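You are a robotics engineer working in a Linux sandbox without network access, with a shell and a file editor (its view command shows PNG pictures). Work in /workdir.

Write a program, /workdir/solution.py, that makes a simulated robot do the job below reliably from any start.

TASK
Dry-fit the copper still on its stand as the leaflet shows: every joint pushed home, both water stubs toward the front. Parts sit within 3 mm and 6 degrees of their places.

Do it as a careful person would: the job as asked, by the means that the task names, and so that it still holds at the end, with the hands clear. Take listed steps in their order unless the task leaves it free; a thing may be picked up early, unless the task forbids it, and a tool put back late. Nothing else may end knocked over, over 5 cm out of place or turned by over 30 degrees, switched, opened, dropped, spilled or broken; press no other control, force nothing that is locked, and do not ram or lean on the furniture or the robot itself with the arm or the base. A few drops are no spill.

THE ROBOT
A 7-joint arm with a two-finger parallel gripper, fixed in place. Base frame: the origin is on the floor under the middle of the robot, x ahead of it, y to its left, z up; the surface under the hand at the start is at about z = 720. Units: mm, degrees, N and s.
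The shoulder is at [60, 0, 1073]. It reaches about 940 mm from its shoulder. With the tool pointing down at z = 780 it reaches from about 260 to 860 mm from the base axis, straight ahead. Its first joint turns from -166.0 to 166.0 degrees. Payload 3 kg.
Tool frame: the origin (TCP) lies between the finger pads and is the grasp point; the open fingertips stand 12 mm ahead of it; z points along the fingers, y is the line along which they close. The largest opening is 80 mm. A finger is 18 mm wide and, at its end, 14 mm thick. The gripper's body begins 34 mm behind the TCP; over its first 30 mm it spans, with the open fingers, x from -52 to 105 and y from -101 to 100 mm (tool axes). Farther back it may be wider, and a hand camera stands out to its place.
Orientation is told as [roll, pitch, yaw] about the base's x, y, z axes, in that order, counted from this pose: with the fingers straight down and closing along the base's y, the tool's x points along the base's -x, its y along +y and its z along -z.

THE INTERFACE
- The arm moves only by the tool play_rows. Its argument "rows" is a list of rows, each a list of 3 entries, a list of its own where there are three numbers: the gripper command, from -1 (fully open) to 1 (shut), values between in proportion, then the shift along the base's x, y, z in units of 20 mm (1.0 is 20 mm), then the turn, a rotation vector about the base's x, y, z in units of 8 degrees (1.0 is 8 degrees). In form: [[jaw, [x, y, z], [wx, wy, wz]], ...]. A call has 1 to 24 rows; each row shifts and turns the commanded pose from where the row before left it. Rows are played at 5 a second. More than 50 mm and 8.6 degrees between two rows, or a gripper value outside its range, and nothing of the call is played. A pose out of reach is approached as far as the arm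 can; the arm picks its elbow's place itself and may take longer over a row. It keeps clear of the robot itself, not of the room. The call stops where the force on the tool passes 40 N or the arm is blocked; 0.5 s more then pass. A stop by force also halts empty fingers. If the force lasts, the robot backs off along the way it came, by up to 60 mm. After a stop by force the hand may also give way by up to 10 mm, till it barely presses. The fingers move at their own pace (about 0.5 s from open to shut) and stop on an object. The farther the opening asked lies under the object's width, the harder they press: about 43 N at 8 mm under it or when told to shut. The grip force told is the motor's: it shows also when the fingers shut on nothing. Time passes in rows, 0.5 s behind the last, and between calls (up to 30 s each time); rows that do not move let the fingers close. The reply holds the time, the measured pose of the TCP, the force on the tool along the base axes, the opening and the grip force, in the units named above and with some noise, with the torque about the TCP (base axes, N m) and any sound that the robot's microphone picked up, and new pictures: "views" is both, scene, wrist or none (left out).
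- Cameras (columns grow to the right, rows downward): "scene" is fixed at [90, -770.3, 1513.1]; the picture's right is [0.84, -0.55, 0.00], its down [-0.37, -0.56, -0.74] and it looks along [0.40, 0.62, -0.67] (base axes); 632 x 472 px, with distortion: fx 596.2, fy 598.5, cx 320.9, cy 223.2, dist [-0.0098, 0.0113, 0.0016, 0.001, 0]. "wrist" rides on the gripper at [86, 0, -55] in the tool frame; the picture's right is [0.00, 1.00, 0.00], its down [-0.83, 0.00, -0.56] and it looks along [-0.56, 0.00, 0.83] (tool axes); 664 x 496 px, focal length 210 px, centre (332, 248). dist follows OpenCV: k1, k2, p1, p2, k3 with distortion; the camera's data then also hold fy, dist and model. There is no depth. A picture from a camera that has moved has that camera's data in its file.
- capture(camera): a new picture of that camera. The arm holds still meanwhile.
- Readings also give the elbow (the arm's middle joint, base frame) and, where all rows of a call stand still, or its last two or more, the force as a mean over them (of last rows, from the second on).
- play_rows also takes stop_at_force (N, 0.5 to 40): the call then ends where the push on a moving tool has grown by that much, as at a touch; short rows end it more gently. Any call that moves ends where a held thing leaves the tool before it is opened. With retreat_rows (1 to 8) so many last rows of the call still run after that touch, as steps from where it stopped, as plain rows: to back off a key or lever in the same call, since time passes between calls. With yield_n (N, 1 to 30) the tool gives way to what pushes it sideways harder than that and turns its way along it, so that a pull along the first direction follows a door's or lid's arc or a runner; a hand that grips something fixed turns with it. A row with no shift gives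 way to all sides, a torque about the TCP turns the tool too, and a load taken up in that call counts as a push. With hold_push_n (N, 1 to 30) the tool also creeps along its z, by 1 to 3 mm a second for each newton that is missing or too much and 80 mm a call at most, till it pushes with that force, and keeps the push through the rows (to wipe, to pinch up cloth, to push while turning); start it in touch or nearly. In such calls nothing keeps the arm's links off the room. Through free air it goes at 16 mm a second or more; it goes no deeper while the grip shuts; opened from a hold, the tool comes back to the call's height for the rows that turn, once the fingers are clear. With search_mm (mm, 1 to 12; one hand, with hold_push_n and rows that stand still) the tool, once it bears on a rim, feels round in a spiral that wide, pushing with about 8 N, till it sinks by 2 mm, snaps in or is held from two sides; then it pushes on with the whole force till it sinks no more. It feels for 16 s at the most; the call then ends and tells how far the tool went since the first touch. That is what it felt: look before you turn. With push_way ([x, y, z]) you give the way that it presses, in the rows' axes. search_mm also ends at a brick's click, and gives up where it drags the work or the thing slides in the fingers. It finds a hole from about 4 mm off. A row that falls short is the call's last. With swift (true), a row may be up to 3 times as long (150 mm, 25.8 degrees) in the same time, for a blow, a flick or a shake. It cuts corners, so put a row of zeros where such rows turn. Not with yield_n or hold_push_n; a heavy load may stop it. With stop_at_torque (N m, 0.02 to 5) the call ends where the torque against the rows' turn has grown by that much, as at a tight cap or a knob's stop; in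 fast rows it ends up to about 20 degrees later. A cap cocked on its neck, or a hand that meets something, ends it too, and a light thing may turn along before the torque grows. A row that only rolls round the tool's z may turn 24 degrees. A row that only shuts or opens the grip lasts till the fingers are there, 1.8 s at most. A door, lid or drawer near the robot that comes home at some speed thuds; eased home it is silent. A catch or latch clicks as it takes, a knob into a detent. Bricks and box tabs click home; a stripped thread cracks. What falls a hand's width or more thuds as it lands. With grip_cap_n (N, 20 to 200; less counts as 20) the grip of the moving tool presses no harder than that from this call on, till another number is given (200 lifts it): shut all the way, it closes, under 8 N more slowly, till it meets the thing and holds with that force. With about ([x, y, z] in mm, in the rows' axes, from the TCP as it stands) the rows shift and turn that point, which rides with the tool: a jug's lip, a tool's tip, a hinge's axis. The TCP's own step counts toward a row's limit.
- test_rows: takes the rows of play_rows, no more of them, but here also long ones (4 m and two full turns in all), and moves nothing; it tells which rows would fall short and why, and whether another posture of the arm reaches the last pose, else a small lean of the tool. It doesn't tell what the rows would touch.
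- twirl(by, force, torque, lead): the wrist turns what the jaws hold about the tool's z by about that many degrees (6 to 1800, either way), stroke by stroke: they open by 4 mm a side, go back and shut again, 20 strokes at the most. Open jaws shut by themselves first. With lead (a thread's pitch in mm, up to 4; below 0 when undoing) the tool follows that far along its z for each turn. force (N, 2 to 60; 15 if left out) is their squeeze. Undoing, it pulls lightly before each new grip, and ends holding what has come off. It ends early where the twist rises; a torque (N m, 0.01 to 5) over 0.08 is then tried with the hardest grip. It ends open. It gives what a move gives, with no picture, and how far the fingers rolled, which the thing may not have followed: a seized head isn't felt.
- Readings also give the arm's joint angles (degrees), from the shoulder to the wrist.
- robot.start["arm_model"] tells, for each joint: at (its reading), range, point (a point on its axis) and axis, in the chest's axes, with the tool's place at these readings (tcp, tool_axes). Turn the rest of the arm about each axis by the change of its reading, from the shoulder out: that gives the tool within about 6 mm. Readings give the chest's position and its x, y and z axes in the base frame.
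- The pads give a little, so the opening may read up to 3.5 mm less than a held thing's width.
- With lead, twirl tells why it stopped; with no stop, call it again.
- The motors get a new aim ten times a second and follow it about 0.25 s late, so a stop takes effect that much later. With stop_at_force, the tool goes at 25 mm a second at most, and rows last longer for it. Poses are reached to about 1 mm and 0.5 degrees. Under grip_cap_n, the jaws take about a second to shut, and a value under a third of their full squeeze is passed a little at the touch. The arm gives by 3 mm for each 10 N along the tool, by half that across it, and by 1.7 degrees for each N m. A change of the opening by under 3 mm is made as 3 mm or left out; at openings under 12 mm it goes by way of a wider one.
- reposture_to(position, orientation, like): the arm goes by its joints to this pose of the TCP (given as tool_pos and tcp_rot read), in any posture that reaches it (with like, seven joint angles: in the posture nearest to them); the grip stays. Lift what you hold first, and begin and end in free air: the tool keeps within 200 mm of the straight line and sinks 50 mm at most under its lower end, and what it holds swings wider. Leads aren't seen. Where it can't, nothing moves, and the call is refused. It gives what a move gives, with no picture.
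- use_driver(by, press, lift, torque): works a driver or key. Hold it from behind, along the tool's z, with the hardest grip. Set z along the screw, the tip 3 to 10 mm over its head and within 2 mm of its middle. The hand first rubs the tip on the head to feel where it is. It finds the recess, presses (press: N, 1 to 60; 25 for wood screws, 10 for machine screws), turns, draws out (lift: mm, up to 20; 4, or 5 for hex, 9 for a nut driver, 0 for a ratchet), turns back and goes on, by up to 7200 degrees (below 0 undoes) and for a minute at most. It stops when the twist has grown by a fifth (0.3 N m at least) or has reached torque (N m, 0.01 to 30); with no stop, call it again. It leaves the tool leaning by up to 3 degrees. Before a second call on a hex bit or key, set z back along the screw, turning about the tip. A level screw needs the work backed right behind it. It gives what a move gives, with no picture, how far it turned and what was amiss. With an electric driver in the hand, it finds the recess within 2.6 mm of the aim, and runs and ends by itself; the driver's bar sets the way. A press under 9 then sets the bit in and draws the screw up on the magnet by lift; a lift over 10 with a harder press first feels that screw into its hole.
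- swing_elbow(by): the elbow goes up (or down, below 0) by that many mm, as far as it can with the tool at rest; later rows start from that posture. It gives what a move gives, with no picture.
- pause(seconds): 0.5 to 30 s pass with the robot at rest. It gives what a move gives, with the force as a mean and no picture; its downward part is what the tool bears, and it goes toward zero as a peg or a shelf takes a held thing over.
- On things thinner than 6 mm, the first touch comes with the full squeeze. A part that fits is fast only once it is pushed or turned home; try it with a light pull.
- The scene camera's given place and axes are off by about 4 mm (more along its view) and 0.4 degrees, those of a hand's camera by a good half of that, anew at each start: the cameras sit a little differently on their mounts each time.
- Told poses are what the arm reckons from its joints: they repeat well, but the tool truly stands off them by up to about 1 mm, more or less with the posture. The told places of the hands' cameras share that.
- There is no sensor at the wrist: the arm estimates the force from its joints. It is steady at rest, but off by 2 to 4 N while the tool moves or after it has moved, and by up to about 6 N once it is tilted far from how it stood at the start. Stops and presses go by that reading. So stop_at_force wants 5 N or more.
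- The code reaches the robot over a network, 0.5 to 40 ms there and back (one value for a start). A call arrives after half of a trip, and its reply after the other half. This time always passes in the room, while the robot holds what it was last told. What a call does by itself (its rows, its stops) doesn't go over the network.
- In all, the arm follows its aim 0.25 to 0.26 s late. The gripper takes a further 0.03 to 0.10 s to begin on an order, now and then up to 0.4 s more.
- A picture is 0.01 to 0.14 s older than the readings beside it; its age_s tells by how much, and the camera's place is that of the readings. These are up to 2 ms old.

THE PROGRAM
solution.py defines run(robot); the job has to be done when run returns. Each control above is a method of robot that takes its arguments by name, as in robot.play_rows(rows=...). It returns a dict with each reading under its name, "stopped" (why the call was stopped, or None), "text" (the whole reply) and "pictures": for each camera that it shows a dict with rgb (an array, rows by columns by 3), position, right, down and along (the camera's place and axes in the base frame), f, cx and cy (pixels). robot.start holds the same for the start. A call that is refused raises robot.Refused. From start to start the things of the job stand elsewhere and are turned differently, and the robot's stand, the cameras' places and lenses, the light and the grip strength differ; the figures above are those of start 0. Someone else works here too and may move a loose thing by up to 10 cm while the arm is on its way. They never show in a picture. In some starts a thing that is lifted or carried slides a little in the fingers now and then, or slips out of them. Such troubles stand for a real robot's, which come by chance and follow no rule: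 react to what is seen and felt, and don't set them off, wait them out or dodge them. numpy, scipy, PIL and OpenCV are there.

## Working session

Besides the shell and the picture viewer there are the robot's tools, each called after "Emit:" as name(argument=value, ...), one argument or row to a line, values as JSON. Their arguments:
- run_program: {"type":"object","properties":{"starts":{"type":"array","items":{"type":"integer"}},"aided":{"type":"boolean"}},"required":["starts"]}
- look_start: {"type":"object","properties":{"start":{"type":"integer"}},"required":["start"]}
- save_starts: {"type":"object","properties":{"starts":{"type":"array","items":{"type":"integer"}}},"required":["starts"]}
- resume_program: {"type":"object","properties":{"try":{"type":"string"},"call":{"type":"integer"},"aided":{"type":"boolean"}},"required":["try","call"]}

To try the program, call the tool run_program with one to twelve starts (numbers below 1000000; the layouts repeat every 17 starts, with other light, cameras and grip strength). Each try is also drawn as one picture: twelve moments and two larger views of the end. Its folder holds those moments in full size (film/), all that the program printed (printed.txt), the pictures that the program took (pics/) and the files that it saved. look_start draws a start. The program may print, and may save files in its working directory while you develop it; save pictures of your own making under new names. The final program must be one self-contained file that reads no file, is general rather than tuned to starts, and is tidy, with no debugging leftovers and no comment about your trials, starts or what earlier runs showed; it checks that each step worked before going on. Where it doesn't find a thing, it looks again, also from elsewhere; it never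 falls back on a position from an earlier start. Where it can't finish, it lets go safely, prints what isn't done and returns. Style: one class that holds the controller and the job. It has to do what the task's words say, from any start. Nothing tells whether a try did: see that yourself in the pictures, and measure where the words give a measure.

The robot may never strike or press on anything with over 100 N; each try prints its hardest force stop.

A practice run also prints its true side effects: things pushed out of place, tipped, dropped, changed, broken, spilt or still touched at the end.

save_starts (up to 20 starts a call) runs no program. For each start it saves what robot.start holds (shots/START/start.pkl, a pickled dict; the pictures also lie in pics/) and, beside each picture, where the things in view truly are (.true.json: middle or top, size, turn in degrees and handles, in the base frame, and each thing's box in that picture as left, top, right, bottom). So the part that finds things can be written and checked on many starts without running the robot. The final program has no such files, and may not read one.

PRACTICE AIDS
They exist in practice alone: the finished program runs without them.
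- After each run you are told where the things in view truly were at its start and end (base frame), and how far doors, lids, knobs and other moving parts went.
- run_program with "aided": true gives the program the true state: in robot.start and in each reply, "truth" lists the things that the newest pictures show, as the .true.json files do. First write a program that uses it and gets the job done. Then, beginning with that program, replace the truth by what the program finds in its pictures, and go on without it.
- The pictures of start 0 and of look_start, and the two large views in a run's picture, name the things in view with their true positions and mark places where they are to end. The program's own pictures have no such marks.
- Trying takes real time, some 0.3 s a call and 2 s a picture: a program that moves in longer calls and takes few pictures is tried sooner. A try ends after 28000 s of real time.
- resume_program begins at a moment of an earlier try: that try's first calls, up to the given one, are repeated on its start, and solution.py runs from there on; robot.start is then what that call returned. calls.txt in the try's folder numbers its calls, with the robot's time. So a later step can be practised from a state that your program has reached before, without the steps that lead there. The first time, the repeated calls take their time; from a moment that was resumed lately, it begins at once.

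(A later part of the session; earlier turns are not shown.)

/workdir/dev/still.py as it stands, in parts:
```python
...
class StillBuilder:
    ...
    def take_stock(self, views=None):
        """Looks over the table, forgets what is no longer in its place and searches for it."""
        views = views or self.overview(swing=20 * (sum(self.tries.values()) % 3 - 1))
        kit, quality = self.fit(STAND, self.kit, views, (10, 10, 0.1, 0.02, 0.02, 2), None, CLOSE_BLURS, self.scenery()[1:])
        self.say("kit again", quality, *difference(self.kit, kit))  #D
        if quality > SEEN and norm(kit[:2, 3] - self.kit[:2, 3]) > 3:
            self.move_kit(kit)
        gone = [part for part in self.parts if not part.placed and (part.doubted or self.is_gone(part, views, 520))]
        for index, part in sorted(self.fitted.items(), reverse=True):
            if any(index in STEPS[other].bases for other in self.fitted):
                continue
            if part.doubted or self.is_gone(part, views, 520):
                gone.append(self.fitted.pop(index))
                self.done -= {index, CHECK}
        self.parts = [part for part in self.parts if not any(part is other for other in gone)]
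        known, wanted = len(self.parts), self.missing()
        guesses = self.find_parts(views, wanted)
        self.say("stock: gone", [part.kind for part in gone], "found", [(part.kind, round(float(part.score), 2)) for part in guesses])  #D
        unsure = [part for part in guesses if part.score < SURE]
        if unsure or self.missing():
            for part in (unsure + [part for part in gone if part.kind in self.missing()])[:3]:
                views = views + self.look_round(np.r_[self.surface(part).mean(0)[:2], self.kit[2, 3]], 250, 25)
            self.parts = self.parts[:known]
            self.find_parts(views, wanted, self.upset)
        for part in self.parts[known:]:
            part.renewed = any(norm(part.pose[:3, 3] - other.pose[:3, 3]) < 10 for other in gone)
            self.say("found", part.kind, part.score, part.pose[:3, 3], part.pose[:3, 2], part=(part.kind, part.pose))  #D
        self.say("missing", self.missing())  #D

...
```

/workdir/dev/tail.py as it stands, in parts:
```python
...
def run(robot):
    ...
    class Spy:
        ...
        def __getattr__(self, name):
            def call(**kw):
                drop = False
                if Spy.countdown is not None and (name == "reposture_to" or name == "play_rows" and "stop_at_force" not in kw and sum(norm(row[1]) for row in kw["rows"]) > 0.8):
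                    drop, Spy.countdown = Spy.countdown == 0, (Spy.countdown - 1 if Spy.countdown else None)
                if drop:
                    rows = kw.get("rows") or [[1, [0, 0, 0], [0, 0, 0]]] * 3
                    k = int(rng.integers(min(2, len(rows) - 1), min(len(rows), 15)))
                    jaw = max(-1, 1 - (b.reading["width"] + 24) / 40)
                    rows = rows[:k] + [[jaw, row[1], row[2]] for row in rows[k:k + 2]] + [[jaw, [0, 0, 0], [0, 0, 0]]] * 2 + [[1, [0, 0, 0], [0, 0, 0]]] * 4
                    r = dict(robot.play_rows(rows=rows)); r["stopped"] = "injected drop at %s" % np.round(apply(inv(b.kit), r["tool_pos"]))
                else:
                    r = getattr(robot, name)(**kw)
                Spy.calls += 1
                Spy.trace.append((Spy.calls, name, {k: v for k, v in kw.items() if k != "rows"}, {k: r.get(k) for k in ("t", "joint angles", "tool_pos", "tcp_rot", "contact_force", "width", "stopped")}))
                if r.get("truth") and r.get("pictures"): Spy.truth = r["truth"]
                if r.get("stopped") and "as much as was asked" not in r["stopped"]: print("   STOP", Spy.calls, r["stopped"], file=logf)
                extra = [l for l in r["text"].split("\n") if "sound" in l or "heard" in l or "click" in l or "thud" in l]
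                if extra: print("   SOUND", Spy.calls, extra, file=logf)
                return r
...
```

Emit:
run_program(
  starts=[121,122,123,124,125,126,127,128,129,130,131,132],
  aided=true,
)

```text
start 121: the program ran to its end; ended at 1306 s after 856 calls; force stops 0; side effects: none; picture: runs/020_start121/film.png
truly, at the start (base frame, mm): riveted copper boiler middle [244.0, 739.0, 774.0], turned -45.0 degrees; vapour cone middle [120.0, 654.0, 761.0], turned 126.0 degrees; still collar middle [350.0, 661.0, 745.0], turned -45.0 degrees; still cap middle [283.0, 594.0, 745.0], turned -45.0 degrees; column tube middle [474.0, 272.0, 772.0], turned -144.0 degrees; column reducer middle [219.0, 530.0, 766.0], turned -45.0 degrees; copper stub middle [653.0, 165.0, 755.0], turned 157.0 degrees; long condenser pipe middle [718.0, 308.0, 869.0], turned -45.0 degrees; jacket tee middle [602.0, 303.0, 761.0], turned -45.0 degrees; water jacket middle [771.0, 255.0, 792.0], turned -45.0 degrees; jacket tee middle [760.0, 133.0, 749.0], turned -166.0 degrees; copper stub middle [555.0, 223.0, 748.0], turned -45.0 degrees; copper stub middle [605.0, 173.0, 748.0], turned -45.0 degrees; swan neck middle [329.0, 385.0, 749.0], turned 133.0 degrees; still kit board middle [431.0, 438.0, 751.0], turned -45.0 degrees; still stand middle [456.0, 463.0, 772.0], turned -45.0 degrees
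truly, at the end (base frame, mm): riveted copper boiler middle [418.0, 503.0, 784.0], turned -165.0 degrees; vapour cone middle [418.0, 502.0, 848.0], turned -54.0 degrees; still collar middle [417.0, 502.0, 878.0], turned -60.0 degrees; still cap middle [417.0, 502.0, 893.0], turned 29.0 degrees; column tube middle [417.0, 502.0, 932.0], turned 155.0 degrees; column reducer middle [417.0, 502.0, 978.0], turned 59.0 degrees; long condenser pipe middle [523.0, 396.0, 909.0], turned 73.0 degrees; jacket tee middle [519.0, 391.0, 841.0], turned -135.0 degrees; water jacket middle [524.0, 396.0, 911.0], turned 13.0 degrees; jacket tee middle [519.0, 391.0, 981.0], turned -137.0 degrees; copper stub middle [496.0, 369.0, 839.0], turned -42.0 degrees; copper stub middle [496.0, 370.0, 979.0], turned -46.0 degrees; swan neck middle [470.0, 449.0, 1050.0], turned -45.0 degrees
The still is dry-fitted.
fitted 14 t 1305.8 real 2393 pics 177

start 122: the program ran to its end; ended at 1416 s after 937 calls; force stops 0; side effects: still neck on the floor; picture: runs/020_start122/film.png
truly, at the start (base frame, mm): riveted copper boiler middle [545.0, 454.0, 771.0], turned -118.0 degrees; vapour cone middle [335.0, 380.0, 759.0], turned 51.0 degrees; still collar middle [565.0, 220.0, 745.0], turned -90.0 degrees; still cap middle [470.0, 220.0, 745.0], turned -90.0 degrees; column tube middle [429.0, -175.0, 772.0], turned -94.0 degrees; column reducer middle [380.0, 220.0, 766.0], turned -90.0 degrees; copper stub middle [465.0, -356.0, 755.0], turned -35.0 degrees; long condenser pipe middle [575.0, -290.0, 869.0], turned -90.0 degrees; jacket tee middle [490.0, -212.0, 761.0], turned -90.0 degrees; water jacket middle [575.0, -365.0, 792.0], turned -90.0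 degrees; jacket tee middle [656.0, -238.0, 749.0], turned 12.0 degrees; copper stub middle [400.0, -235.0, 748.0], turned -90.0 degrees; copper stub middle [400.0, -305.0, 748.0], turned -90.0 degrees; swan neck middle [315.0, -102.0, 744.0], turned 103.0 degrees; still stand middle [500.0, 5.0, 772.0], turned -90.0 degrees; still kit board middle [465.0, 5.0, 751.0], turned -90.0 degrees
truly, at the end (base frame, mm): riveted copper boiler middle [501.0, 60.0, 784.0], turned 91.0 degrees; vapour cone middle [501.0, 60.0, 848.0], turned -143.0 degrees; still collar middle [501.0, 60.0, 878.0], turned -75.0 degrees; still cap middle [501.0, 60.0, 893.0], turned -75.0 degrees; column tube middle [501.0, 60.0, 932.0], turned 131.0 degrees; column reducer middle [501.0, 60.0, 978.0], turned -121.0 degrees; copper stub middle [501.0, 60.0, 1023.0], turned -125.0 degrees; long condenser pipe middle [500.0, -90.0, 909.0], turned -90.0 degrees; jacket tee middle [493.0, -90.0, 841.0], turned -180.0 degrees; water jacket middle [500.0, -90.0, 911.0], turned -60.0 degrees; jacket tee middle [492.0, -90.0, 981.0], turned 179.0 degrees; copper stub middle [462.0, -90.0, 839.0], turned -88.0 degrees; copper stub middle [461.0, -90.0, 979.0], turned -80.0 degrees
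Not done: swan neck 
fitted 13 t 1415.6 real 2347 pics 222

start 123: the program ran to its end; ended at 2510 s after 1829 calls; force stops 0; side effects: still reducer was dropped, not set down; still cap was dropped, not set down; still jacket was dropped, not set down; picture: runs/020_start123/film.png
truly, at the start (base frame, mm): riveted copper boiler middle [118.0, 750.0, 774.0], turned -148.0 degrees; vapour cone middle [-6.0, 622.0, 758.0], turned 14.0 degrees; still collar middle [279.0, 661.0, 745.0], turned -45.0 degrees; still cap middle [212.0, 594.0, 745.0], turned -45.0 degrees; column tube middle [642.0, 451.0, 740.0], turned 133.0 degrees; column reducer middle [148.0, 530.0, 766.0], turned -45.0 degrees; copper stub middle [616.0, 142.0, 755.0], turned -116.0 degrees; long condenser pipe middle [647.0, 308.0, 869.0], turned -45.0 degrees; jacket tee middle [532.0, 303.0, 761.0], turned -45.0 degrees; water jacket middle [700.0, 255.0, 792.0], turned -45.0 degrees; jacket tee middle [591.0, 214.0, 761.0], turned 23.0 degrees; copper stub middle [484.0, 223.0, 748.0], turned -45.0 degrees; copper stub middle [534.0, 173.0, 748.0], turned -45.0 degrees; swan neck middle [313.0, 291.0, 749.0], turned -29.0 degrees; still stand middle [385.0, 463.0, 772.0], turned -45.0 degrees; still kit board middle [361.0, 438.0, 751.0], turned -45.0 degrees
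truly, at the end (base frame, mm): riveted copper boiler middle [347.0, 502.0, 784.0], turned -43.0 degrees; vapour cone middle [347.0, 502.0, 848.0], turned -76.0 degrees; still collar middle [347.0, 502.0, 878.0], turned 0.0 degrees; still cap middle [346.0, 502.0, 893.0], turned 100.0 degrees; column tube middle [346.0, 502.0, 932.0], turned -57.0 degrees; column reducer middle [347.0, 502.0, 978.0], turned -33.0 degrees; copper stub middle [347.0, 502.0, 1023.0], turned 154.0 degrees; long condenser pipe middle [452.0, 396.0, 909.0], turned 138.0 degrees; jacket tee middle [448.0, 391.0, 841.0], turned -135.0 degrees; water jacket middle [452.0, 396.0, 911.0], turned -30.0 degrees; jacket tee middle [447.0, 391.0, 981.0], turned -134.0 degrees; copper stub middle [425.0, 369.0, 838.0], turned -42.0 degrees; copper stub middle [426.0, 369.0, 979.0], turned -35.0 degrees; swan neck middle [400.0, 449.0, 1050.0], turned -45.0 degrees
Not done: cap 
fitted 14 t 2510.1 real 4222 pics 292

start 124: the program ran to its end; ended at 1063 s after 661 calls; force stops 0; side effects: none; picture: runs/020_start124/film.png
truly, at the start (base frame, mm): riveted copper boiler middle [282.0, 740.0, 774.0], turned -46.0 degrees; vapour cone middle [120.0, 662.0, 760.0], turned 49.0 degrees; still collar middle [385.0, 626.0, 745.0], turned -45.0 degrees; still cap middle [318.0, 559.0, 745.0], turned -45.0 degrees; column tube middle [693.0, 325.0, 772.0], turned -45.0 degrees; column reducer middle [211.0, 491.0, 766.0], turned 157.0 degrees; copper stub middle [701.0, 151.0, 755.0], turned 154.0 degrees; long condenser pipe middle [753.0, 272.0, 869.0], turned -45.0 degrees; jacket tee middle [638.0, 267.0, 761.0], turned -45.0 degrees; water jacket middle [806.0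, 219.0, 792.0], turned -45.0 degrees; jacket tee middle [749.0, 126.0, 761.0], turned 121.0 degrees; copper stub middle [590.0, 187.0, 748.0], turned -45.0 degrees; copper stub middle [640.0, 138.0, 748.0], turned -45.0 degrees; swan neck middle [352.0, 293.0, 744.0], turned -10.0 degrees; still kit board middle [467.0, 403.0, 751.0], turned -45.0 degrees; still stand middle [491.0, 428.0, 772.0], turned -45.0 degrees
truly, at the end (base frame, mm): riveted copper boiler middle [453.0, 467.0, 784.0], turned 74.0 degrees; vapour cone middle [453.0, 467.0, 848.0], turned 19.0 degrees; still collar middle [453.0, 467.0, 878.0], turned 90.0 degrees; still cap middle [453.0, 467.0, 893.0], turned -12.0 degrees; column tube middle [453.0, 467.0, 932.0], turned -14.0 degrees; column reducer middle [453.0, 467.0, 978.0], turned 127.0 degrees; copper stub middle [453.0, 467.0, 1023.0], turned -161.0 degrees; long condenser pipe middle [558.0, 360.0, 909.0], turned 135.0 degrees; jacket tee middle [553.0, 355.0, 840.0], turned -134.0 degrees; water jacket middle [919.0, 477.0, 731.0], turned 85.0 degrees; jacket tee middle [749.0, 126.0, 761.0], turned 121.0 degrees; copper stub middle [531.0, 333.0, 836.0], turned -40.0 degrees; copper stub middle [640.0, 138.0, 748.0], turned -45.0 degrees; swan neck middle [352.0, 293.0, 744.0], turned -10.0 degrees
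Not done: water jacket, upper tee, upper water stub, swan neck 
fitted 10 t 1062.8 real 2490 pics 155

start 125: the program ran to its end; ended at 1463 s after 1006 calls; force stops 0; side effects: none; picture: runs/020_start125/film.png
truly, at the start (base frame, mm): riveted copper boiler middle [574.0, 359.0, 774.0], turned -101.0 degrees; vapour cone middle [342.0, 437.0, 756.0], turned 111.0 degrees; still collar middle [565.0, 220.0, 745.0], turned -90.0 degrees; still cap middle [470.0, 220.0, 745.0], turned -90.0 degrees; column tube middle [685.0, -135.0, 741.0], turned -94.0 degrees; column reducer middle [357.0, 280.0, 766.0], turned -36.0 degrees; copper stub middle [459.0, -353.0, 755.0], turned 47.0 degrees; long condenser pipe middle [575.0, -290.0, 869.0], turned -90.0 degrees; jacket tee middle [490.0, -212.0, 761.0], turned -90.0 degrees; water jacket middle [575.0, -365.0, 792.0], turned -90.0 degrees; jacket tee middle [660.0, -359.0, 739.0], turned -96.0 degrees; copper stub middle [400.0, -235.0, 748.0], turned -90.0 degrees; copper stub middle [400.0, -305.0, 748.0], turned -90.0 degrees; swan neck middle [333.0, 123.0, 749.0], turned 92.0 degrees
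truly, at the end (base frame, mm): riveted copper boiler middle [501.0, 60.0, 784.0], turned -147.0 degrees; vapour cone middle [501.0, 60.0, 848.0], turned -23.0 degrees; still collar middle [501.0, 60.0, 878.0], turned 15.0 degrees; still cap middle [502.0, 60.0, 893.0], turned 60.0 degrees; column tube middle [501.0, 60.0, 932.0], turned -88.0 degrees; column reducer middle [502.0, 60.0, 978.0], turned -100.0 degrees; copper stub middle [502.0, 60.0, 1023.0], turned -40.0 degrees; long condenser pipe middle [500.0, -90.0, 909.0], turned -110.0 degrees; jacket tee middle [493.0, -90.0, 841.0], turned -180.0 degrees; water jacket middle [500.0, -90.0, 911.0], turned -113.0 degrees; jacket tee middle [493.0, -90.0, 981.0], turned -179.0 degrees; copper stub middle [462.0, -90.0, 838.0], turned -87.0 degrees; copper stub middle [462.0, -91.0, 980.0], turned 89.0 degrees; swan neck middle [501.0, -15.0, 1050.0], turned 89.0 degrees
Not done: water jacket 
fitted 14 t 1463.3 real 2609 pics 215

start 126: the program ran to its end; ended at 1665 s after 1143 calls; force stops 0; side effects: still neck on the floor; picture: runs/020_start126/film.png
truly, at the start (base frame, mm): riveted copper boiler middle [238.0, 792.0, 772.0], turned 79.0 degrees; vapour cone middle [109.0, 654.0, 760.0], turned -32.0 degrees; still collar middle [385.0, 626.0, 745.0], turned -45.0 degrees; still cap middle [318.0, 559.0, 745.0], turned -45.0 degrees; column tube middle [638.0, 522.0, 740.0], turned -45.0 degrees; column reducer middle [255.0, 495.0, 766.0], turned -45.0 degrees; copper stub middle [717.0, 163.0, 755.0], turned -79.0 degrees; long condenser pipe middle [753.0, 272.0, 869.0], turned -45.0 degrees; jacket tee middle [638.0, 267.0, 761.0], turned -45.0 degrees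; water jacket middle [806.0, 219.0, 792.0], turned -45.0 degrees; jacket tee middle [761.0, 202.0, 761.0], turned 45.0 degrees; copper stub middle [590.0, 187.0, 748.0], turned -45.0 degrees; copper stub middle [640.0, 138.0, 748.0], turned -45.0 degrees; swan neck middle [431.0, 233.0, 749.0], turned 135.0 degrees
truly, at the end (base frame, mm): riveted copper boiler middle [453.0, 466.0, 784.0], turned -99.0 degrees; vapour cone middle [453.0, 466.0, 848.0], turned -3.0 degrees; still collar middle [453.0, 466.0, 878.0], turned 75.0 degrees; still cap middle [453.0, 467.0, 893.0], turned 118.0 degrees; column tube middle [453.0, 467.0, 932.0], turned 121.0 degrees; column reducer middle [453.0, 466.0, 978.0], turned -75.0 degrees; copper stub middle [453.0, 466.0, 1023.0], turned -93.0 degrees; long condenser pipe middle [559.0, 360.0, 909.0], turned -75.0 degrees; jacket tee middle [554.0, 356.0, 841.0], turned -135.0 degrees; water jacket middle [559.0, 360.0, 911.0], turned 150.0 degrees; jacket tee middle [554.0, 355.0, 981.0], turned -134.0 degrees; copper stub middle [532.0, 334.0, 838.0], turned -42.0 degrees; copper stub middle [532.0, 333.0, 980.0], turned -38.0 degrees; swan neck middle [296.0, 80.0, 10.0], turned 137.0 degrees
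Not done: swan neck 
fitted 13 t 1665.1 real 2590 pics 275

start 127: the program ran to its end; ended at 1256 s after 849 calls; force stops 0; side effects: none; picture: runs/020_start127/film.png
truly, at the start (base frame, mm): riveted copper boiler middle [555.0, 372.0, 774.0], turned -73.0 degrees; vapour cone middle [341.0, 428.0, 757.0], turned -54.0 degrees; still collar middle [565.0, 220.0, 745.0], turned -90.0 degrees; still cap middle [470.0, 220.0, 745.0], turned -90.0 degrees; column tube middle [336.0, -197.0, 772.0], turned 66.0 degrees; column reducer middle [380.0, 220.0, 766.0], turned -90.0 degrees; copper stub middle [480.0, -352.0, 755.0], turned -178.0 degrees; long condenser pipe middle [575.0, -290.0, 869.0], turned -90.0 degrees; jacket tee middle [490.0, -212.0, 761.0], turned -90.0 degrees; water jacket middle [575.0, -365.0, 792.0], turned -90.0 degrees; jacket tee middle [646.0, -248.0, 749.0], turned -63.0 degrees; copper stub middle [400.0, -235.0, 748.0], turned -90.0 degrees; copper stub middle [400.0, -305.0, 748.0], turned -90.0 degrees; swan neck middle [325.0, 86.0, 744.0], turned -113.0 degrees; still stand middle [500.0, 5.0, 772.0], turned -90.0 degrees; still kit board middle [465.0, 5.0, 751.0], turned -90.0 degrees
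truly, at the end (base frame, mm): riveted copper boiler middle [500.0, 61.0, 784.0], turned 32.0 degrees; vapour cone middle [500.0, 60.0, 848.0], turned -158.0 degrees; still collar middle [500.0, 60.0, 878.0], turned 1.0 degrees; still cap middle [500.0, 60.0, 893.0], turned 91.0 degrees; column tube middle [500.0, 60.0, 932.0], turned 5.0 degrees; column reducer middle [500.0, 60.0, 978.0], turned 61.0 degrees; copper stub middle [500.0, 60.0, 1023.0], turned 32.0 degrees; long condenser pipe middle [500.0, -90.0, 909.0], turned -179.0 degrees; jacket tee middle [493.0, -90.0, 841.0], turned -180.0 degrees; water jacket middle [501.0, -90.0, 911.0], turned -89.0 degrees; jacket tee middle [493.0, -90.0, 981.0], turned -179.0 degrees; copper stub middle [462.0, -90.0, 840.0], turned -90.0 degrees; copper stub middle [463.0, -91.0, 979.0], turned 88.0 degrees; swan neck middle [500.0, -15.0, 1050.0], turned 90.0 degrees
The still is dry-fitted.
fitted 14 t 1255.7 real 1982 pics 178

start 128: the program ran to its end; ended at 1536 s after 1020 calls; force stops 0; side effects: still neck was dropped, not set down; still jacket was dropped, not set down; still column was dropped, not set down; picture: runs/020_start128/film.png
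truly, at the start (base frame, mm): riveted copper boiler middle [131.0, 820.0, 774.0], turned -56.0 degrees; vapour cone middle [-44.0, 663.0, 758.0], turned -22.0 degrees; still collar middle [244.0, 696.0, 745.0], turned -45.0 degrees; still cap middle [177.0, 629.0, 745.0], turned -45.0 degrees; column tube middle [403.0, 305.0, 772.0], turned -43.0 degrees; column reducer middle [113.0, 566.0, 766.0], turned -45.0 degrees; copper stub middle [614.0, 221.0, 755.0], turned -60.0 degrees; long condenser pipe middle [612.0, 343.0, 869.0], turned -45.0 degrees; jacket tee middle [496.0, 338.0, 761.0], turned -45.0 degrees; water jacket middle [665.0, 290.0, 792.0], turned -45.0 degrees; jacket tee middle [716.0, 227.0, 749.0], turned 47.0 degrees; copper stub middle [449.0, 258.0, 748.0], turned -45.0 degrees; copper stub middle [499.0, 209.0, 748.0], turned -45.0 degrees; swan neck middle [168.0, 441.0, 749.0], turned 122.0 degrees
truly, at the end (base frame, mm): riveted copper boiler middle [311.0, 537.0, 784.0], turned -71.0 degrees; vapour cone middle [311.0, 537.0, 848.0], turned 159.0 degrees; still collar middle [311.0, 537.0, 878.0], turned 47.0 degrees; still cap middle [311.0, 537.0, 893.0], turned -41.0 degrees; column tube middle [311.0, 537.0, 932.0], turned 88.0 degrees; column reducer middle [311.0, 537.0, 978.0], turned -60.0 degrees; copper stub middle [311.0, 537.0, 1023.0], turned 76.0 degrees; long condenser pipe middle [417.0, 431.0, 909.0], turned 179.0 degrees; jacket tee middle [412.0, 426.0, 841.0], turned -135.0 degrees; water jacket middle [417.0, 431.0, 911.0], turned -153.0 degrees; jacket tee middle [412.0, 426.0, 981.0], turned -135.0 degrees; copper stub middle [390.0, 405.0, 838.0], turned -42.0 degrees; copper stub middle [390.0, 404.0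, 979.0], turned -36.0 degrees; swan neck middle [364.0, 484.0, 1050.0], turned -45.0 degrees
Not done: cap 
fitted 14 t 1535.9 real 2785 pics 196

start 129: the program ran to its end; ended at 1443 s after 920 calls; force stops 0; side effects: none; picture: runs/020_start129/film.png
truly, at the start (base frame, mm): riveted copper boiler middle [181.0, 700.0, 774.0], turned -25.0 degrees; vapour cone middle [19.0, 532.0, 761.0], turned -174.0 degrees; still collar middle [279.0, 590.0, 745.0], turned -45.0 degrees; still cap middle [212.0, 523.0, 745.0], turned -45.0 degrees; column tube middle [547.0, 296.0, 772.0], turned 76.0 degrees; column reducer middle [148.0, 460.0, 766.0], turned -45.0 degrees; copper stub middle [584.0, 117.0, 755.0], turned -44.0 degrees; long condenser pipe middle [647.0, 237.0, 869.0], turned -45.0 degrees; jacket tee middle [532.0, 232.0, 761.0], turned -45.0 degrees; water jacket middle [700.0, 184.0, 792.0], turned -45.0 degrees; jacket tee middle [688.0, 308.0, 749.0], turned -57.0 degrees; copper stub middle [484.0, 152.0, 748.0], turned -45.0 degrees; copper stub middle [534.0, 103.0, 748.0], turned -45.0 degrees; swan neck middle [308.0, 215.0, 749.0], turned -38.0 degrees; still stand middle [385.0, 392.0, 772.0], turned -45.0 degrees; still kit board middle [361.0, 368.0, 751.0], turned -45.0 degrees
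truly, at the end (base frame, mm): riveted copper boiler middle [346.0, 431.0, 784.0], turned -101.0 degrees; vapour cone middle [346.0, 431.0, 848.0], turned 172.0 degrees; still collar middle [347.0, 431.0, 878.0], turned 137.0 degrees; still cap middle [346.0, 432.0, 893.0], turned 135.0 degrees; column tube middle [346.0, 432.0, 932.0], turned 1.0 degrees; column reducer middle [346.0, 432.0, 978.0], turned -151.0 degrees; copper stub middle [346.0, 432.0, 1023.0], turned 119.0 degrees; long condenser pipe middle [452.0, 325.0, 909.0], turned -125.0 degrees; jacket tee middle [448.0, 321.0, 841.0], turned -135.0 degrees; water jacket middle [452.0, 326.0, 911.0], turned -28.0 degrees; jacket tee middle [447.0, 321.0, 981.0], turned -135.0 degrees; copper stub middle [426.0, 298.0, 838.0], turned -42.0 degrees; copper stub middle [425.0, 299.0, 980.0], turned 134.0 degrees; swan neck middle [399.0, 379.0, 1050.0], turned -45.0 degrees
The still is dry-fitted.
fitted 14 t 1442.8 real 2640 pics 187

start 130: the program ran to its end; ended at 1331 s after 931 calls; force stops 0; side effects: none; picture: runs/020_start130/film.png
truly, at the start (base frame, mm): riveted copper boiler middle [182.0, 661.0, 774.0], turned 85.0 degrees; vapour cone middle [74.0, 516.0, 761.0], turned -25.0 degrees; still collar middle [315.0, 555.0, 745.0], turned -45.0 degrees; still cap middle [247.0, 488.0, 745.0], turned -45.0 degrees; column tube middle [622.0, 255.0, 772.0], turned -45.0 degrees; column reducer middle [184.0, 424.0, 766.0], turned -45.0 degrees; copper stub middle [635.0, 76.0, 755.0], turned 32.0 degrees; long condenser pipe middle [682.0, 202.0, 869.0], turned -45.0 degrees; jacket tee middle [567.0, 197.0, 761.0], turned -45.0 degrees; water jacket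 middle [735.0, 148.0, 792.0], turned -45.0 degrees; jacket tee middle [490.0, 37.0, 761.0], turned -140.0 degrees; copper stub middle [520.0, 117.0, 748.0], turned -45.0 degrees; copper stub middle [569.0, 67.0, 748.0], turned -45.0 degrees; swan neck middle [272.0, 296.0, 749.0], turned 164.0 degrees; still kit board middle [396.0, 332.0, 751.0], turned -45.0 degrees; still stand middle [421.0, 357.0, 772.0], turned -45.0 degrees
truly, at the end (base frame, mm): riveted copper boiler middle [381.0, 396.0, 784.0], turned 26.0 degrees; vapour cone middle [381.0, 396.0, 848.0], turned -145.0 degrees; still collar middle [382.0, 397.0, 878.0], turned 30.0 degrees; still cap middle [382.0, 396.0, 893.0], turned 30.0 degrees; column tube middle [382.0, 396.0, 932.0], turned -135.0 degrees; column reducer middle [382.0, 396.0, 978.0], turned 150.0 degrees; copper stub middle [382.0, 396.0, 1023.0], turned -119.0 degrees; long condenser pipe middle [488.0, 290.0, 909.0], turned -75.0 degrees; jacket tee middle [483.0, 285.0, 841.0], turned -135.0 degrees; water jacket middle [488.0, 290.0, 911.0], turned -31.0 degrees; jacket tee middle [483.0, 285.0, 981.0], turned -135.0 degrees; copper stub middle [461.0, 263.0, 838.0], turned -42.0 degrees; copper stub middle [461.0, 263.0, 979.0], turned -36.0 degrees; swan neck middle [435.0, 343.0, 1050.0], turned -45.0 degrees
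The still is dry-fitted.
fitted 14 t 1331.4 real 2248 pics 190

start 131: the program ran to its end; ended at 2346 s after 1773 calls; force stops 0; side effects: none; picture: runs/020_start131/film.png
truly, at the start (base frame, mm): riveted copper boiler middle [572.0, 501.0, 771.0], turned -84.0 degrees; vapour cone middle [350.0, 446.0, 759.0], turned 14.0 degrees; still collar middle [565.0, 270.0, 745.0], turned -90.0 degrees; still cap middle [470.0, 270.0, 745.0], turned -90.0 degrees; column tube middle [594.0, -128.0, 772.0], turned 169.0 degrees; column reducer middle [336.0, 258.0, 766.0], turned 116.0 degrees; copper stub middle [453.0, -293.0, 755.0], turned -173.0 degrees; long condenser pipe middle [575.0, -240.0, 869.0], turned -90.0 degrees; jacket tee middle [490.0, -162.0, 761.0], turned -90.0 degrees; water jacket middle [575.0, -315.0, 792.0], turned -90.0 degrees; jacket tee middle [335.0, -171.0, 761.0], turned 63.0 degrees; copper stub middle [400.0, -185.0, 748.0], turned -90.0 degrees; copper stub middle [400.0, -255.0, 748.0], turned -90.0 degrees; swan neck middle [310.0, 28.0, 744.0], turned 98.0 degrees; still stand middle [500.0, 55.0, 772.0], turned -90.0 degrees; still kit board middle [465.0, 55.0, 751.0], turned -90.0 degrees
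truly, at the end (base frame, mm): riveted copper boiler middle [501.0, 110.0, 784.0], turned 140.0 degrees; vapour cone middle [501.0, 110.0, 848.0], turned 180.0 degrees; still collar middle [500.0, 110.0, 878.0], turned 0.0 degrees; still cap middle [500.0, 110.0, 893.0], turned 105.0 degrees; column tube middle [500.0, 110.0, 932.0], turned 4.0 degrees; column reducer middle [501.0, 111.0, 978.0], turned -48.0 degrees; copper stub middle [501.0, 110.0, 1023.0], turned 11.0 degrees; long condenser pipe middle [500.0, -40.0, 909.0], turned 120.0 degrees; jacket tee middle [493.0, -40.0, 841.0], turned 180.0 degrees; water jacket middle [500.0, -40.0, 911.0], turned -105.0 degrees; jacket tee middle [493.0, -40.0, 981.0], turned -179.0 degrees; copper stub middle [462.0, -40.0, 838.0], turned 100.0 degrees; copper stub middle [462.0, -40.0, 980.0], turned -82.0 degrees; swan neck middle [500.0, 35.0, 1050.0], turned 90.0 degrees
The still is dry-fitted.
fitted 14 t 2345.5 real 4020 pics 231

start 132: the program ran to its end; ended at 1819 s after 1150 calls; force stops 0; side effects: none; picture: runs/020_start132/film.png
truly, at the start (base frame, mm): riveted copper boiler middle [202.0, 839.0, 774.0], turned 41.0 degrees; vapour cone middle [20.0, 662.0, 757.0], turned 147.0 degrees; still collar middle [315.0, 697.0, 745.0], turned -45.0 degrees; still cap middle [247.0, 629.0, 745.0], turned -45.0 degrees; column tube middle [671.0, 501.0, 740.0], turned 137.0 degrees; column reducer middle [153.0, 595.0, 766.0], turned -128.0 degrees; copper stub middle [652.0, 201.0, 755.0], turned -68.0 degrees; long condenser pipe middle [682.0, 343.0, 869.0], turned -45.0 degrees; jacket tee middle [567.0, 338.0, 761.0], turned -45.0 degrees; water jacket middle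 [735.0, 290.0, 792.0], turned -45.0 degrees; jacket tee middle [489.0, 192.0, 761.0], turned -141.0 degrees; copper stub middle [520.0, 258.0, 748.0], turned -45.0 degrees; copper stub middle [569.0, 209.0, 748.0], turned -45.0 degrees; swan neck middle [298.0, 440.0, 749.0], turned -67.0 degrees; still kit board middle [396.0, 474.0, 751.0], turned -45.0 degrees
truly, at the end (base frame, mm): riveted copper boiler middle [382.0, 538.0, 784.0], turned -79.0 degrees; vapour cone middle [382.0, 539.0, 848.0], turned 56.0 degrees; still collar middle [382.0, 539.0, 878.0], turned 90.0 degrees; still cap middle [382.0, 539.0, 893.0], turned 31.0 degrees; column tube middle [382.0, 539.0, 932.0], turned -49.0 degrees; column reducer middle [382.0, 539.0, 978.0], turned -97.0 degrees; copper stub middle [382.0, 539.0, 1023.0], turned 6.0 degrees; long condenser pipe middle [488.0, 431.0, 909.0], turned -75.0 degrees; jacket tee middle [483.0, 427.0, 841.0], turned -135.0 degrees; water jacket middle [488.0, 431.0, 911.0], turned -30.0 degrees; jacket tee middle [483.0, 426.0, 981.0], turned -135.0 degrees; copper stub middle [461.0, 404.0, 839.0], turned -42.0 degrees; copper stub middle [461.0, 404.0, 979.0], turned -35.0 degrees; swan neck middle [352.0, 436.0, 744.0], turned 135.0 degrees
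Not done: swan neck 
fitted 13 t 1818.5 real 2965 pics 263
```

```bash
cd /workdir; cat > dev/lg.sh <<'E'
#!/bin/bash
# lg.sh RUN [pattern] [width]
sed 's/  */ /g; s/ F \[[^]]*\]$//; s/ [0-9]*s [0-9]*r v/ v/; s/np.float64//g; s/ (the readings are.*//; s/; the commanded.*//; s/ out of the fingers//' /workdir/runs/$1*/log.txt | grep -E "${2:-.}" | cut -c1-${3:-170}
E
chmod +x dev/lg.sh; for s in 121 123 125 127 128 129 130 131; do echo "## $s"; dev/lg.sh 020_start$s "SETBACK|STRAYED|CHORD|STOP|NOT HOME|stock|staging|shove|Traceback|Error|plug [1-9]" 120 | grep -v "slipped" | sed 's/injected drop at/DROP/; s/stock: gone/gone/' | head -24; done
```

```text
## 121
 STOP 104 DROP [-374. -103. 88.]
[136 v32] gone ['cone'] found [('cone', 2.06)]
 STOP 220 DROP [-215. -31. 250.]
[251 v58] gone ['cap'] found [('cap', 1.91)]
 STOP 410 DROP [172. 61. 403.]
[410 v89] SETBACK DROP [172. 61. 403.]
[441 v98] gone ['pipe'] found [('pipe', 1.47)]
[450 v101] staging condenser pipe 4.75 [ 8. 0. 195.] [-1. 0. -0.] 90.00
 STOP 694 DROP [138. -68. 303.]
[725 v154] gone ['stub'] found [('stub', 1.98)]
[725 v154] staging upper water stub 19.33 [ 7.61 0. 28.53] [-0.95 0. 0.31] 90.00
## 123
 STOP 63 DROP [-377. -44. 108.]
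[94 v25] gone ['boiler'] found [('boiler', 1.82)]
 STOP 214 DROP [-217. -28. 235.]
[247 v58] gone ['cap'] found [('cap', 1.78)]
 STOP 262 stopped in row 4: the held thing left the tool
[294 v70] gone ['cap'] found [('cap', 1.89)]
 STOP 307 stopped in row 5: the held thing left the tool
[339 v82] gone ['cap'] found [('cap', 1.98)]
 STOP 434 stopped in row 6: the held thing left the tool
[465 v108] gone ['reducer'] found [('reducer', 1.8)]
 STOP 482 DROP [-195. -23. 367.]
[482 v111] SETBACK DROP [-195. -23. 367.]
[512 v120] gone ['reducer'] found [('reducer', 1.73)]
 STOP 526 stopped in row 4: the held thing left the tool
[557 v132] gone ['reducer'] found [('reducer', 1.1)]
 STOP 663 DROP [294. 75. 314.]
[694 v164] gone ['pipe'] found [('pipe', 1.93)]
[748 v173] staging lower tee 0.85 [0. 0. 9.] [0. 0. 1.] 180.00
 STOP 762 stopped in row 17: the held thing left the tool
 STOP 764 DROP [-255. -101. 475.]
[764 v176] SETBACK DROP [-255. -101. 475.]
[796 v185] gone ['tee'] found [('tee', 1.62)]
 STOP 889 DROP [112. -46. 432.]
[920 v211] gone ['jacket'] found [('jacket', 1.71)]
## 125
 STOP 97 stopped in row 5: the held thing left the tool
[129 v32] gone ['cone'] found [('cone', 1.99)]
 STOP 179 DROP [-214. 65. 54.]
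[212 v51] gone ['collar'] found [('collar', 1.94)]
[332 v74] SETBACK a part is no longer where it was
[363 v83] gone ['reducer'] found [('reducer', 2.2)]
 STOP 377 DROP [-327. -67. 215.]
[409 v95] gone ['reducer'] found [('reducer', 1.88)]
 STOP 645 stopped in row 10: the held thing left the tool
[676 v149] gone ['tee'] found [('tee', 1.76)]
 STOP 689 stopped in row 5: the held thing left the tool
 STOP 691 DROP [196. 38. 89.]
[691 v152] SETBACK DROP [196. 38. 89.]
[723 v161] gone ['tee'] found [('tee', 1.74)]
[759 v168] NOT HOME upper tee
[824 v179] plug 1 -3.55 8.80 True
[843 v182] STRAYED glide [-27. -46. 14. 167. 34. 33. -39.] [-41. -49. 28. 165. 49. 40. -50.]
[849 v184] SETBACK the stub is not on its seat
[890 v196] gone ['stub'] found [('stub', 1.92)]
[1001 v214] STRAYED glide [ -45. -64. -3. 166. 63. 67. -103.] [ -68. -65. 11. 165. 73. 85. -109.]
## 127
 STOP 214 stopped in row 5: the held thing left the tool
[245 v53] gone ['column'] found [('column', 1.93)]
 STOP 402 DROP [102. -2. 385.]
[408 v84] STRAYED reposture [-32. -56. 2. 156. 46. 69. -9.] [-22. -56. -4. 157. 40. 63. -4.]
[410 v84] STRAYED reposture [-34. -75. 10. 167. 42. 55. -36.] [-20. -74. 1. 169. 27. 48. -24.]
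[454 v96] gone [] found []
 STOP 472 DROP [ 240. -101. 113.]
[503 v108] gone ['stub'] found [('stub', 1.81)]
[538 v115] plug 1 7.85 2.86 True
[546 v117] plug 2 -0.59 2.87 False
 STOP 571 stopped in row 7: the held thing left the tool
[602 v131] gone ['jacket'] found [('jacket', 1.93)]
 STOP 698 DROP [ 309. -100. 249.]
[731 v157] gone ['stub'] found [('stub', 1.83)]
[780 v166] SETBACK no room for the hand at the swan neck
## 128
 STOP 106 DROP [-55. -0. 220.]
[147 v35] gone [] found []
 STOP 202 DROP [-55. 0. 201.]
[243 v57] gone [] found []
 STOP 259 DROP [-39. -2. 258.]
[290 v69] gone ['swan neck', 'column'] found [('swan neck', 1.48), ('column', 1.94)]
 STOP 387 DROP [-55. -1. 334.]
[429 v101] gone [] found []
 STOP 575 DROP [ 76. -35. 424.]
[606 v136] gone ['jacket'] found [('jacket', 1.91)]
[606 v136] staging water jacket 11.97 [ -4. 0. 116.93] [ 0.5 0. -0.87] 0.00
 STOP 774 DROP [-107. -219. 300.]
[774 v164] SETBACK DROP [-107. -219. 300.]
[807 v173] gone ['swan neck'] found [('swan neck', 1.21)]
[816 v176] staging swan neck 11.93 [-25. -8. 27.1] [ 0. 1. -0.] 90.00
## 129
 STOP 352 DROP [234. 1. 252.]
[382 v83] gone ['tee'] found [('tee', 2.04)]
 STOP 542 DROP [310. -97. 57.]
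[572 v123] gone ['stub'] found [('stub', 2.07)]
 STOP 629 stopped in row 8: the held thing left the tool
[659 v142] gone ['swan neck'] found [('swan neck', 1.74)]
[659 v142] staging swan neck 4.31 [75. -7.88 4.61] [0. 0.98 0.17] 90.00
 STOP 676 DROP [ 139. -105. 48.]
[708 v154] gone ['swan neck'] found [('swan neck', 1.87)]
[708 v154] staging swan neck 5.49 [75. -7.88 4.61] [0. 0.98 0.17] 90.00
[730 v157] STRAYED reposture [ -19. 18. 106. 152. -28. 61. -167.] [ 26. -12. 65. 154. 4. 56. -192.]
[746 v160] SETBACK no room for the hand at the swan neck
[749 v160] staging swan neck 1.79 [-25. 8. 27.1] [ 0. -1. 0.] 90.00
[755 v162] SETBACK no room for the hand at the swan neck
[758 v162] staging swan neck 3.26 [75. -8. 6.] [ 0. 1. -0.] 90.00
[858 v173] STRAYED reposture [ 72. -83. 2. 166. -102. 39. -164.] [ 45. -68. 42. 163. 83. -33. 54.]
[859 v173] STRAYED reposture [ 50. -57. 35. 130. 100. -28. 18.] [ 45. -67. 42. 162. 84. -33. 53.]
[860 v173] STRAYED reposture [ 50. -57. 35. 129. 100. -28. 18.] [ 38. -69. 51. 174. 79. -33. 71.]
[861 v173] STRAYED reposture [ 33. -80. 55. 166. 83. -20. 72.] [ 38. -69. 52. 174. 81. -33. 70.]
[862 v173] STRAYED reposture [ 32. -80. 57. 166. 86. -20. 70.] [ 37. -69. 52. 174. 83. -33. 69.]
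[862 v173] SETBACK the arm does not take the planned posture
[891 v182] gone [] found []
## 130
 STOP 140 DROP [-214. 65. 54.]
[172 v39] gone ['collar'] found [('collar', 1.92)]
 STOP 219 DROP [-215. -31. 61.]
[251 v58] gone ['cap'] found [('cap', 1.97)]
 STOP 373 DROP [348. -56. 179.]
[404 v91] gone ['stub'] found [('stub', 2.2)]
 STOP 513 DROP [217. -13. 83.]
[544 v119] gone ['tee'] found [('tee', 2.05)]
 STOP 625 DROP [370. 75. 142.]
[658 v145] gone ['jacket'] found [('jacket', 1.99)]
 STOP 839 DROP [-165. -195. 249.]
[871 v178] gone ['swan neck'] found [('swan neck', 1.78)]
## 131
[45 v13] gone ['column'] found [('column', 1.55)]
 STOP 336 DROP [295. 76. 307.]
[368 v77] gone ['pipe'] found [('pipe', 1.98)]
 STOP 417 DROP [212. -3. 90.]
[448 v96] gone ['tee'] found [('tee', 1.86)]
 STOP 502 DROP [239. -97. 57.]
[534 v115] gone ['stub'] found [('stub', 1.77)]
 STOP 635 stopped in row 15: the held thing left the tool
[667 v141] gone ['tee'] found [('tee', 1.6)]
[1006 v150] SETBACK the tee did not find its joint
[1023 v153] SETBACK no room for the hand at the tee
 STOP 1042 DROP [-85. 18. 464.]
[1042 v156] SETBACK DROP [-85. 18. 464.]
[1075 v165] gone ['tee'] found [('tee', 1.48)]
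[1422 v177] SETBACK the tee did not find its joint
 STOP 1611 DROP [ 24. -190. 55.]
[1643 v204] gone ['swan neck'] found [('swan neck', 1.46)]
[1701 v215] STRAYED reposture [-46. -56. 23. 165. 53. 67. -92.] [-32. -52. 12. 167. 43. 58. -85.]
[1710 v217] STRAYED reposture [-21. -71. 24. 166. 32. 44. -14.] [-52. -90. 40. 162. 64. 69. -37.]
[1711 v217] STRAYED reposture [-19. -70. 23. 166. 28. 42. -11.] [-52. -89. 39. 162. 63. 69. -36.]
[1712 v217] STRAYED reposture [-19. -70. 23. 166. 28. 42. -11.] [-53. -89. 39. 162. 64. 69. -37.]
[1713 v217] STRAYED reposture [-19. -70. 23. 166. 28. 42. -11.] [-52. -89. 39. 162. 64. 69. -36.]
[1714 v217] STRAYED reposture [-19. -70. 23. 166. 28. 42. -11.] [-53. -89. 39. 162. 64. 69. -37.]
[1714 v217] SETBACK the arm does not take the planned posture
```

```bash
cd /workdir; for s in 122 126 124 132; do echo "## $s"; dev/lg.sh 020_start$s "SETBACK|STRAYED|CHORD|STOP|NOT HOME|stock|staging|shove|Traceback|Error|plug [1-9]|plan (swan|water j)" 140 | grep -v "slipped" | sed 's/injected drop at/DROP/; s/stock: gone/gone/' | awk -v s=$s '(s!=124&&/plan swan/)||(s==124&&/plan water/){p=1} p' | head -$([ $s = 132 ] && echo 24 || echo 6); done; echo; dev/lg.sh 020_start123 "cap|collar" 150 | tail -5;  dev/lg.sh 020_start128 " cap| collar" 150 | tail -6; dev/lg.sh 020_start125 "jacket" 150 | tail -6
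```

```text
## 122
[616 v131] plan swan neck 1.31 [ 0. 0. 27.1] [-0.5 0. -0.87] 0
 STOP 635 DROP [ 120. -232. 306.]
[635 v134] SETBACK DROP [ 120. -232. 306.]
[667 v143] gone ['swan neck'] found [('swan neck', 0.83)]
[690 v149] SETBACK no swan neck was found
[722 v158] gone [] found [('swan neck', 0.82)]
## 126
## 124
[418 v85] plan water jacket 2.69 [ 0. 0. 110.] [ 0.95 0. -0.31] 60
 STOP 435 DROP [379. 83. 272.]
[465 v97] gone ['jacket'] found [('jacket', 1.42)]
[474 v100] SETBACK no way to get at the jacket
[505 v109] gone ['jacket'] found [('jacket', 1.68)]
[505 v109] SETBACK no way to get at the jacket
## 132
[798 v172] plan swan neck 1.50 [-25. 0. 27.1] [ 0.26 0. -0.97] 180
 STOP 819 DROP [ 45. 0. 356.]
[860 v187] gone ['swan neck'] found [('swan neck', 1.32)]
[873 v190] SETBACK no way to get at the swan neck
[905 v199] gone ['swan neck'] found [('swan neck', 1.39)]
[918 v202] SETBACK no way to get at the swan neck
[950 v211] gone ['swan neck'] found [('swan neck', 1.38)]
[962 v214] SETBACK no way to get at the swan neck
[995 v223] gone ['swan neck'] found [('swan neck', 1.29)]
[1007 v226] SETBACK no way to get at the swan neck
[1040 v235] gone ['swan neck'] found [('swan neck', 1.33)]
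[1056 v238] SETBACK no way to get at the swan neck
[1089 v247] gone ['swan neck'] found [('swan neck', 1.34)]
[1101 v250] SETBACK no way to get at the swan neck
[1133 v259] gone ['swan neck'] found [('swan neck', 1.28)]

[362 v87] held cap 0.58 0.62
[376 v89] inspect cap [0.64 0.62 0.59 0.57] [ 0.22 -0.13 0.29] [ -0.11 0.05 105. ] | est-true [-0.47 0.09 0.24] yaw 100.0/105 tilt 0/0.0
[400 v94] measure cap 0.49 [ 1.97 -0.91 2.36] [ 0. 0.01 -0. ] | est-true [ 1.51 -0.82 2.6 ] yaw 100.0/105 tilt 0/0.0
TRUTH still collar [347.0, 502.0, 878.0] 0.0 0 [865.0, 891.0]
TRUTH still cap [346.0, 502.0, 893.0] 100.0 0 [880.0, 907.0]
[202 v45] SETBACK the cap slipped
[214 v48] inspect cap [0.59 0.57 0.13 0.53] [ 0.19 -0.59 -0.4 ] [ -0.25 0.18 -89.9 ] | est-true [ 0.36 -0.15 0.41] yaw -41.0/-45 tilt 0/0.2
[214 v48] inspect cap [0.59 0.57 0.13 0.53] [ 0.17 -0.61 -0.41] [ -0.3 0.17 -89.9 ] | est-true [ 0.36 -0.16 0.4 ] yaw -41.0/-45 tilt 0/0.2
[323 v77] measure cap 0.41 [-0.38 0.27 3.48] [ 0.01 0.01 -0. ] | est-true [-0.03 0.1 3.89] yaw -40.0/-45 tilt 0/0.2
TRUTH still collar [311.0, 537.0, 878.0] 47.0 0 [865.0, 891.0]
TRUTH still cap [311.0, 537.0, 893.0] -41.0 0 [880.0, 907.0]
[745 v166] measure jacket 0.62 [-0.56 0.39 0.44] [0.11 0.12 0. ] | est-true [-1.22 0.08 -1.11] yaw -105.0/-105 tilt 1/0.6
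[759 v168] measure jacket 0.63 [1.45 0.38 0.58] [-0.7 -0.53 0. ] | est-true [-0.32 0.19 -0.53] yaw -105.0/-105 tilt 0/0.4
[780 v172] measure jacket 0.75 [-0.07 0.1 2.75] [ 0.28 0.16 -0. ] | est-true [-0.22 -0.01 2.22] yaw -105.0/-105 tilt 0/0.2
TRUTH jacket tee [493.0, -90.0, 841.0] -180.0 180 [812.0, 870.0]
TRUTH water jacket [500.0, -90.0, 911.0] -113.0 0 [851.0, 971.0]
TRUTH jacket tee [493.0, -90.0, 981.0] -179.0 0 [952.0, 1010.0]
```

```bash
cd /workdir; dev/lg.sh 020_start131 . 190 | awk -F'[][ ]' '($2>=620 && $2<=720)||($2>=1000 && $2<=1130)||($2>=1420 && $2<=1500)' | grep -v "enter\|checkpoint\|missing\|is_gone\|measure pipe\|measure jacket" | head -42
```

```text
[620 v129] measure tee 0.44 [ 1.85 -0.46 0.44] [-0.16 1.87 0.04] | est-true [-0.48 -1.24 -0.2 ] yaw 180.0/-178 tilt 180/179.0
[620 v129] inspect water jacket [0.79 0.77 0.66 0.68] [-0.31 -1.33 -1.11] [ -0.08 0.05 -14.94] | est-true [-0.6 -1.53 -1.38] yaw -105.0/-105 tilt 0/0.1
[620 v129] plan upper tee 3.04 [ 6.78 0. 37.24] [-0.85 0. -0.53] 0
[627 v131] measure tee 0.72 [ 0.1 -0.05 -0.26] [-0. 0. 0.16] | est-true [ 0.23 0.12 -0.09] yaw 63.0/63 tilt 0/0.0
[631 v131] gripped 24.10 24.60 [ 0.13 -0.26 -0.2 ] [-0.11 0.15 -0.29]
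[632 v132] held tee 0.55 0.75
[635 v132] SETBACK the tee slipped
[667 v141] kit again 0.74 [-0. 0.02 -0.19] [-0.02 0. 0.01]
[667 v141] stock: gone ['tee'] found [('tee', 1.6)]
[667 v141] found tee 1.60 [504.19 -97.93 744.69] [ 0.96 -0.28 -0. ] | est-true [-0.13 -0.86 -0.46] yaw -106.0/-106 tilt 91/90.1
[667 v141] plan upper tee 12.66 [-7.25 0. 55.38] [ 0.91 0. -0.42] -75
[674 v143] measure tee 0.62 [ 0.07 -0.17 -0.25] [-2.03 0.64 0.82] | est-true [ 0.14 -0.7 -0.48] yaw -106.0/-106 tilt 91/90.1
[681 v143] gripped 17.50 17.90 [-1.59 1.7 -1.88] [-0.13 0.56 0.05]
[682 v144] held tee 0.55 0.12
[682 v144] SLID 0.56 [ 4.6 -0.29 3.43] [ 0.01 -0. -0.01]
[693 v146] held tee 0.56 0.56
[1006 v150] SETBACK the tee did not find its joint
[1012 v151] held tee 0.56 0.56
[1016 v151] plan upper tee 6.46 [ 7.25 0. 59.38] [-0.91 0. -0.42] -60
[1023 v153] measure tee 0.67 [ 2.35 -0.47 2.04] [-6.12 5.72 -0.38] | est-true [0.64 1.04 0.15] yaw 44.0/45 tilt 91/90.3
[1023 v153] SETBACK no room for the hand at the tee
[1025 v153] plan upper tee 5.72 [-6.3 0. 60.93] [ 0.79 0. -0.62] 0
[1032 v155] measure tee 0.65 [ 0.04 -0.12 -0.22] [ 0.18 -0.16 0.14] | est-true [ 0.62 0.88 -0.04] yaw 44.0/45 tilt 91/90.2
[1036 v155] gripped 17.50 17.90 [ 0.01 0.11 -0.12] [-0.26 0.07 -0. ]
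[1037 v156] held tee 0.55 0.58
[1042 v156] SETBACK injected drop at [-85. 18. 464.]
[1075 v165] kit again 0.75 [-0.01 -0.08 -0.17] [-0.01 0. 0.01]
[1075 v165] stock: gone ['tee'] found [('tee', 1.48)]
[1086 v168] found tee 1.59 [516.89 243.75 744.31] [-0.43 0.9 -0. ] | est-true [ 0.05 -0.28 -0.71] yaw -154.0/-154 tilt 91/90.2
[1086 v168] plan upper tee 2.95 [-7.25 0. 55.38] [ 0.91 0. -0.42] 0
[1092 v170] measure tee 0.55 [-0.43 -0.11 -0.27] [-0.85 1.88 -0.62] | est-true [-0.16 -0.2 -0.71] yaw -154.0/-155 tilt 91/90.2
[1099 v170] gripped 17.50 17.90 [ 0.14 -0.19 0.18] [-0.1 -0.14 -0.23]
[1100 v171] held tee 0.55 0.20
[1100 v171] SLID 0.47 [ 4.14 -0.22 0.71] [ 0.25 -1.13 -0.11]
[1109 v173] held tee 0.47 0.52
[1422 v177] SETBACK the tee did not find its joint
[1427 v178] held tee 0.47 0.48
[1431 v178] plan upper tee 3.34 [-4. 0. 52.] [ 1. 0. -0.] 0
[1438 v180] measure tee 0.61 [ 2.32 -0.68 1.98] [ 5.51 -6.01 1.54] | est-true [-0.02 -0.15 -0.09] yaw -133.0/-133 tilt 91/90.5
[1444 v180] gripped 17.80 17.90 [0.2 0.02 0.2 ] [0.17 0.1 0.16]
[1445 v181] held tee 0.55 0.14
[1445 v181] SLID 0.68 [4.72 0.06 0.52] [-0.69 1.18 -1.06]
```

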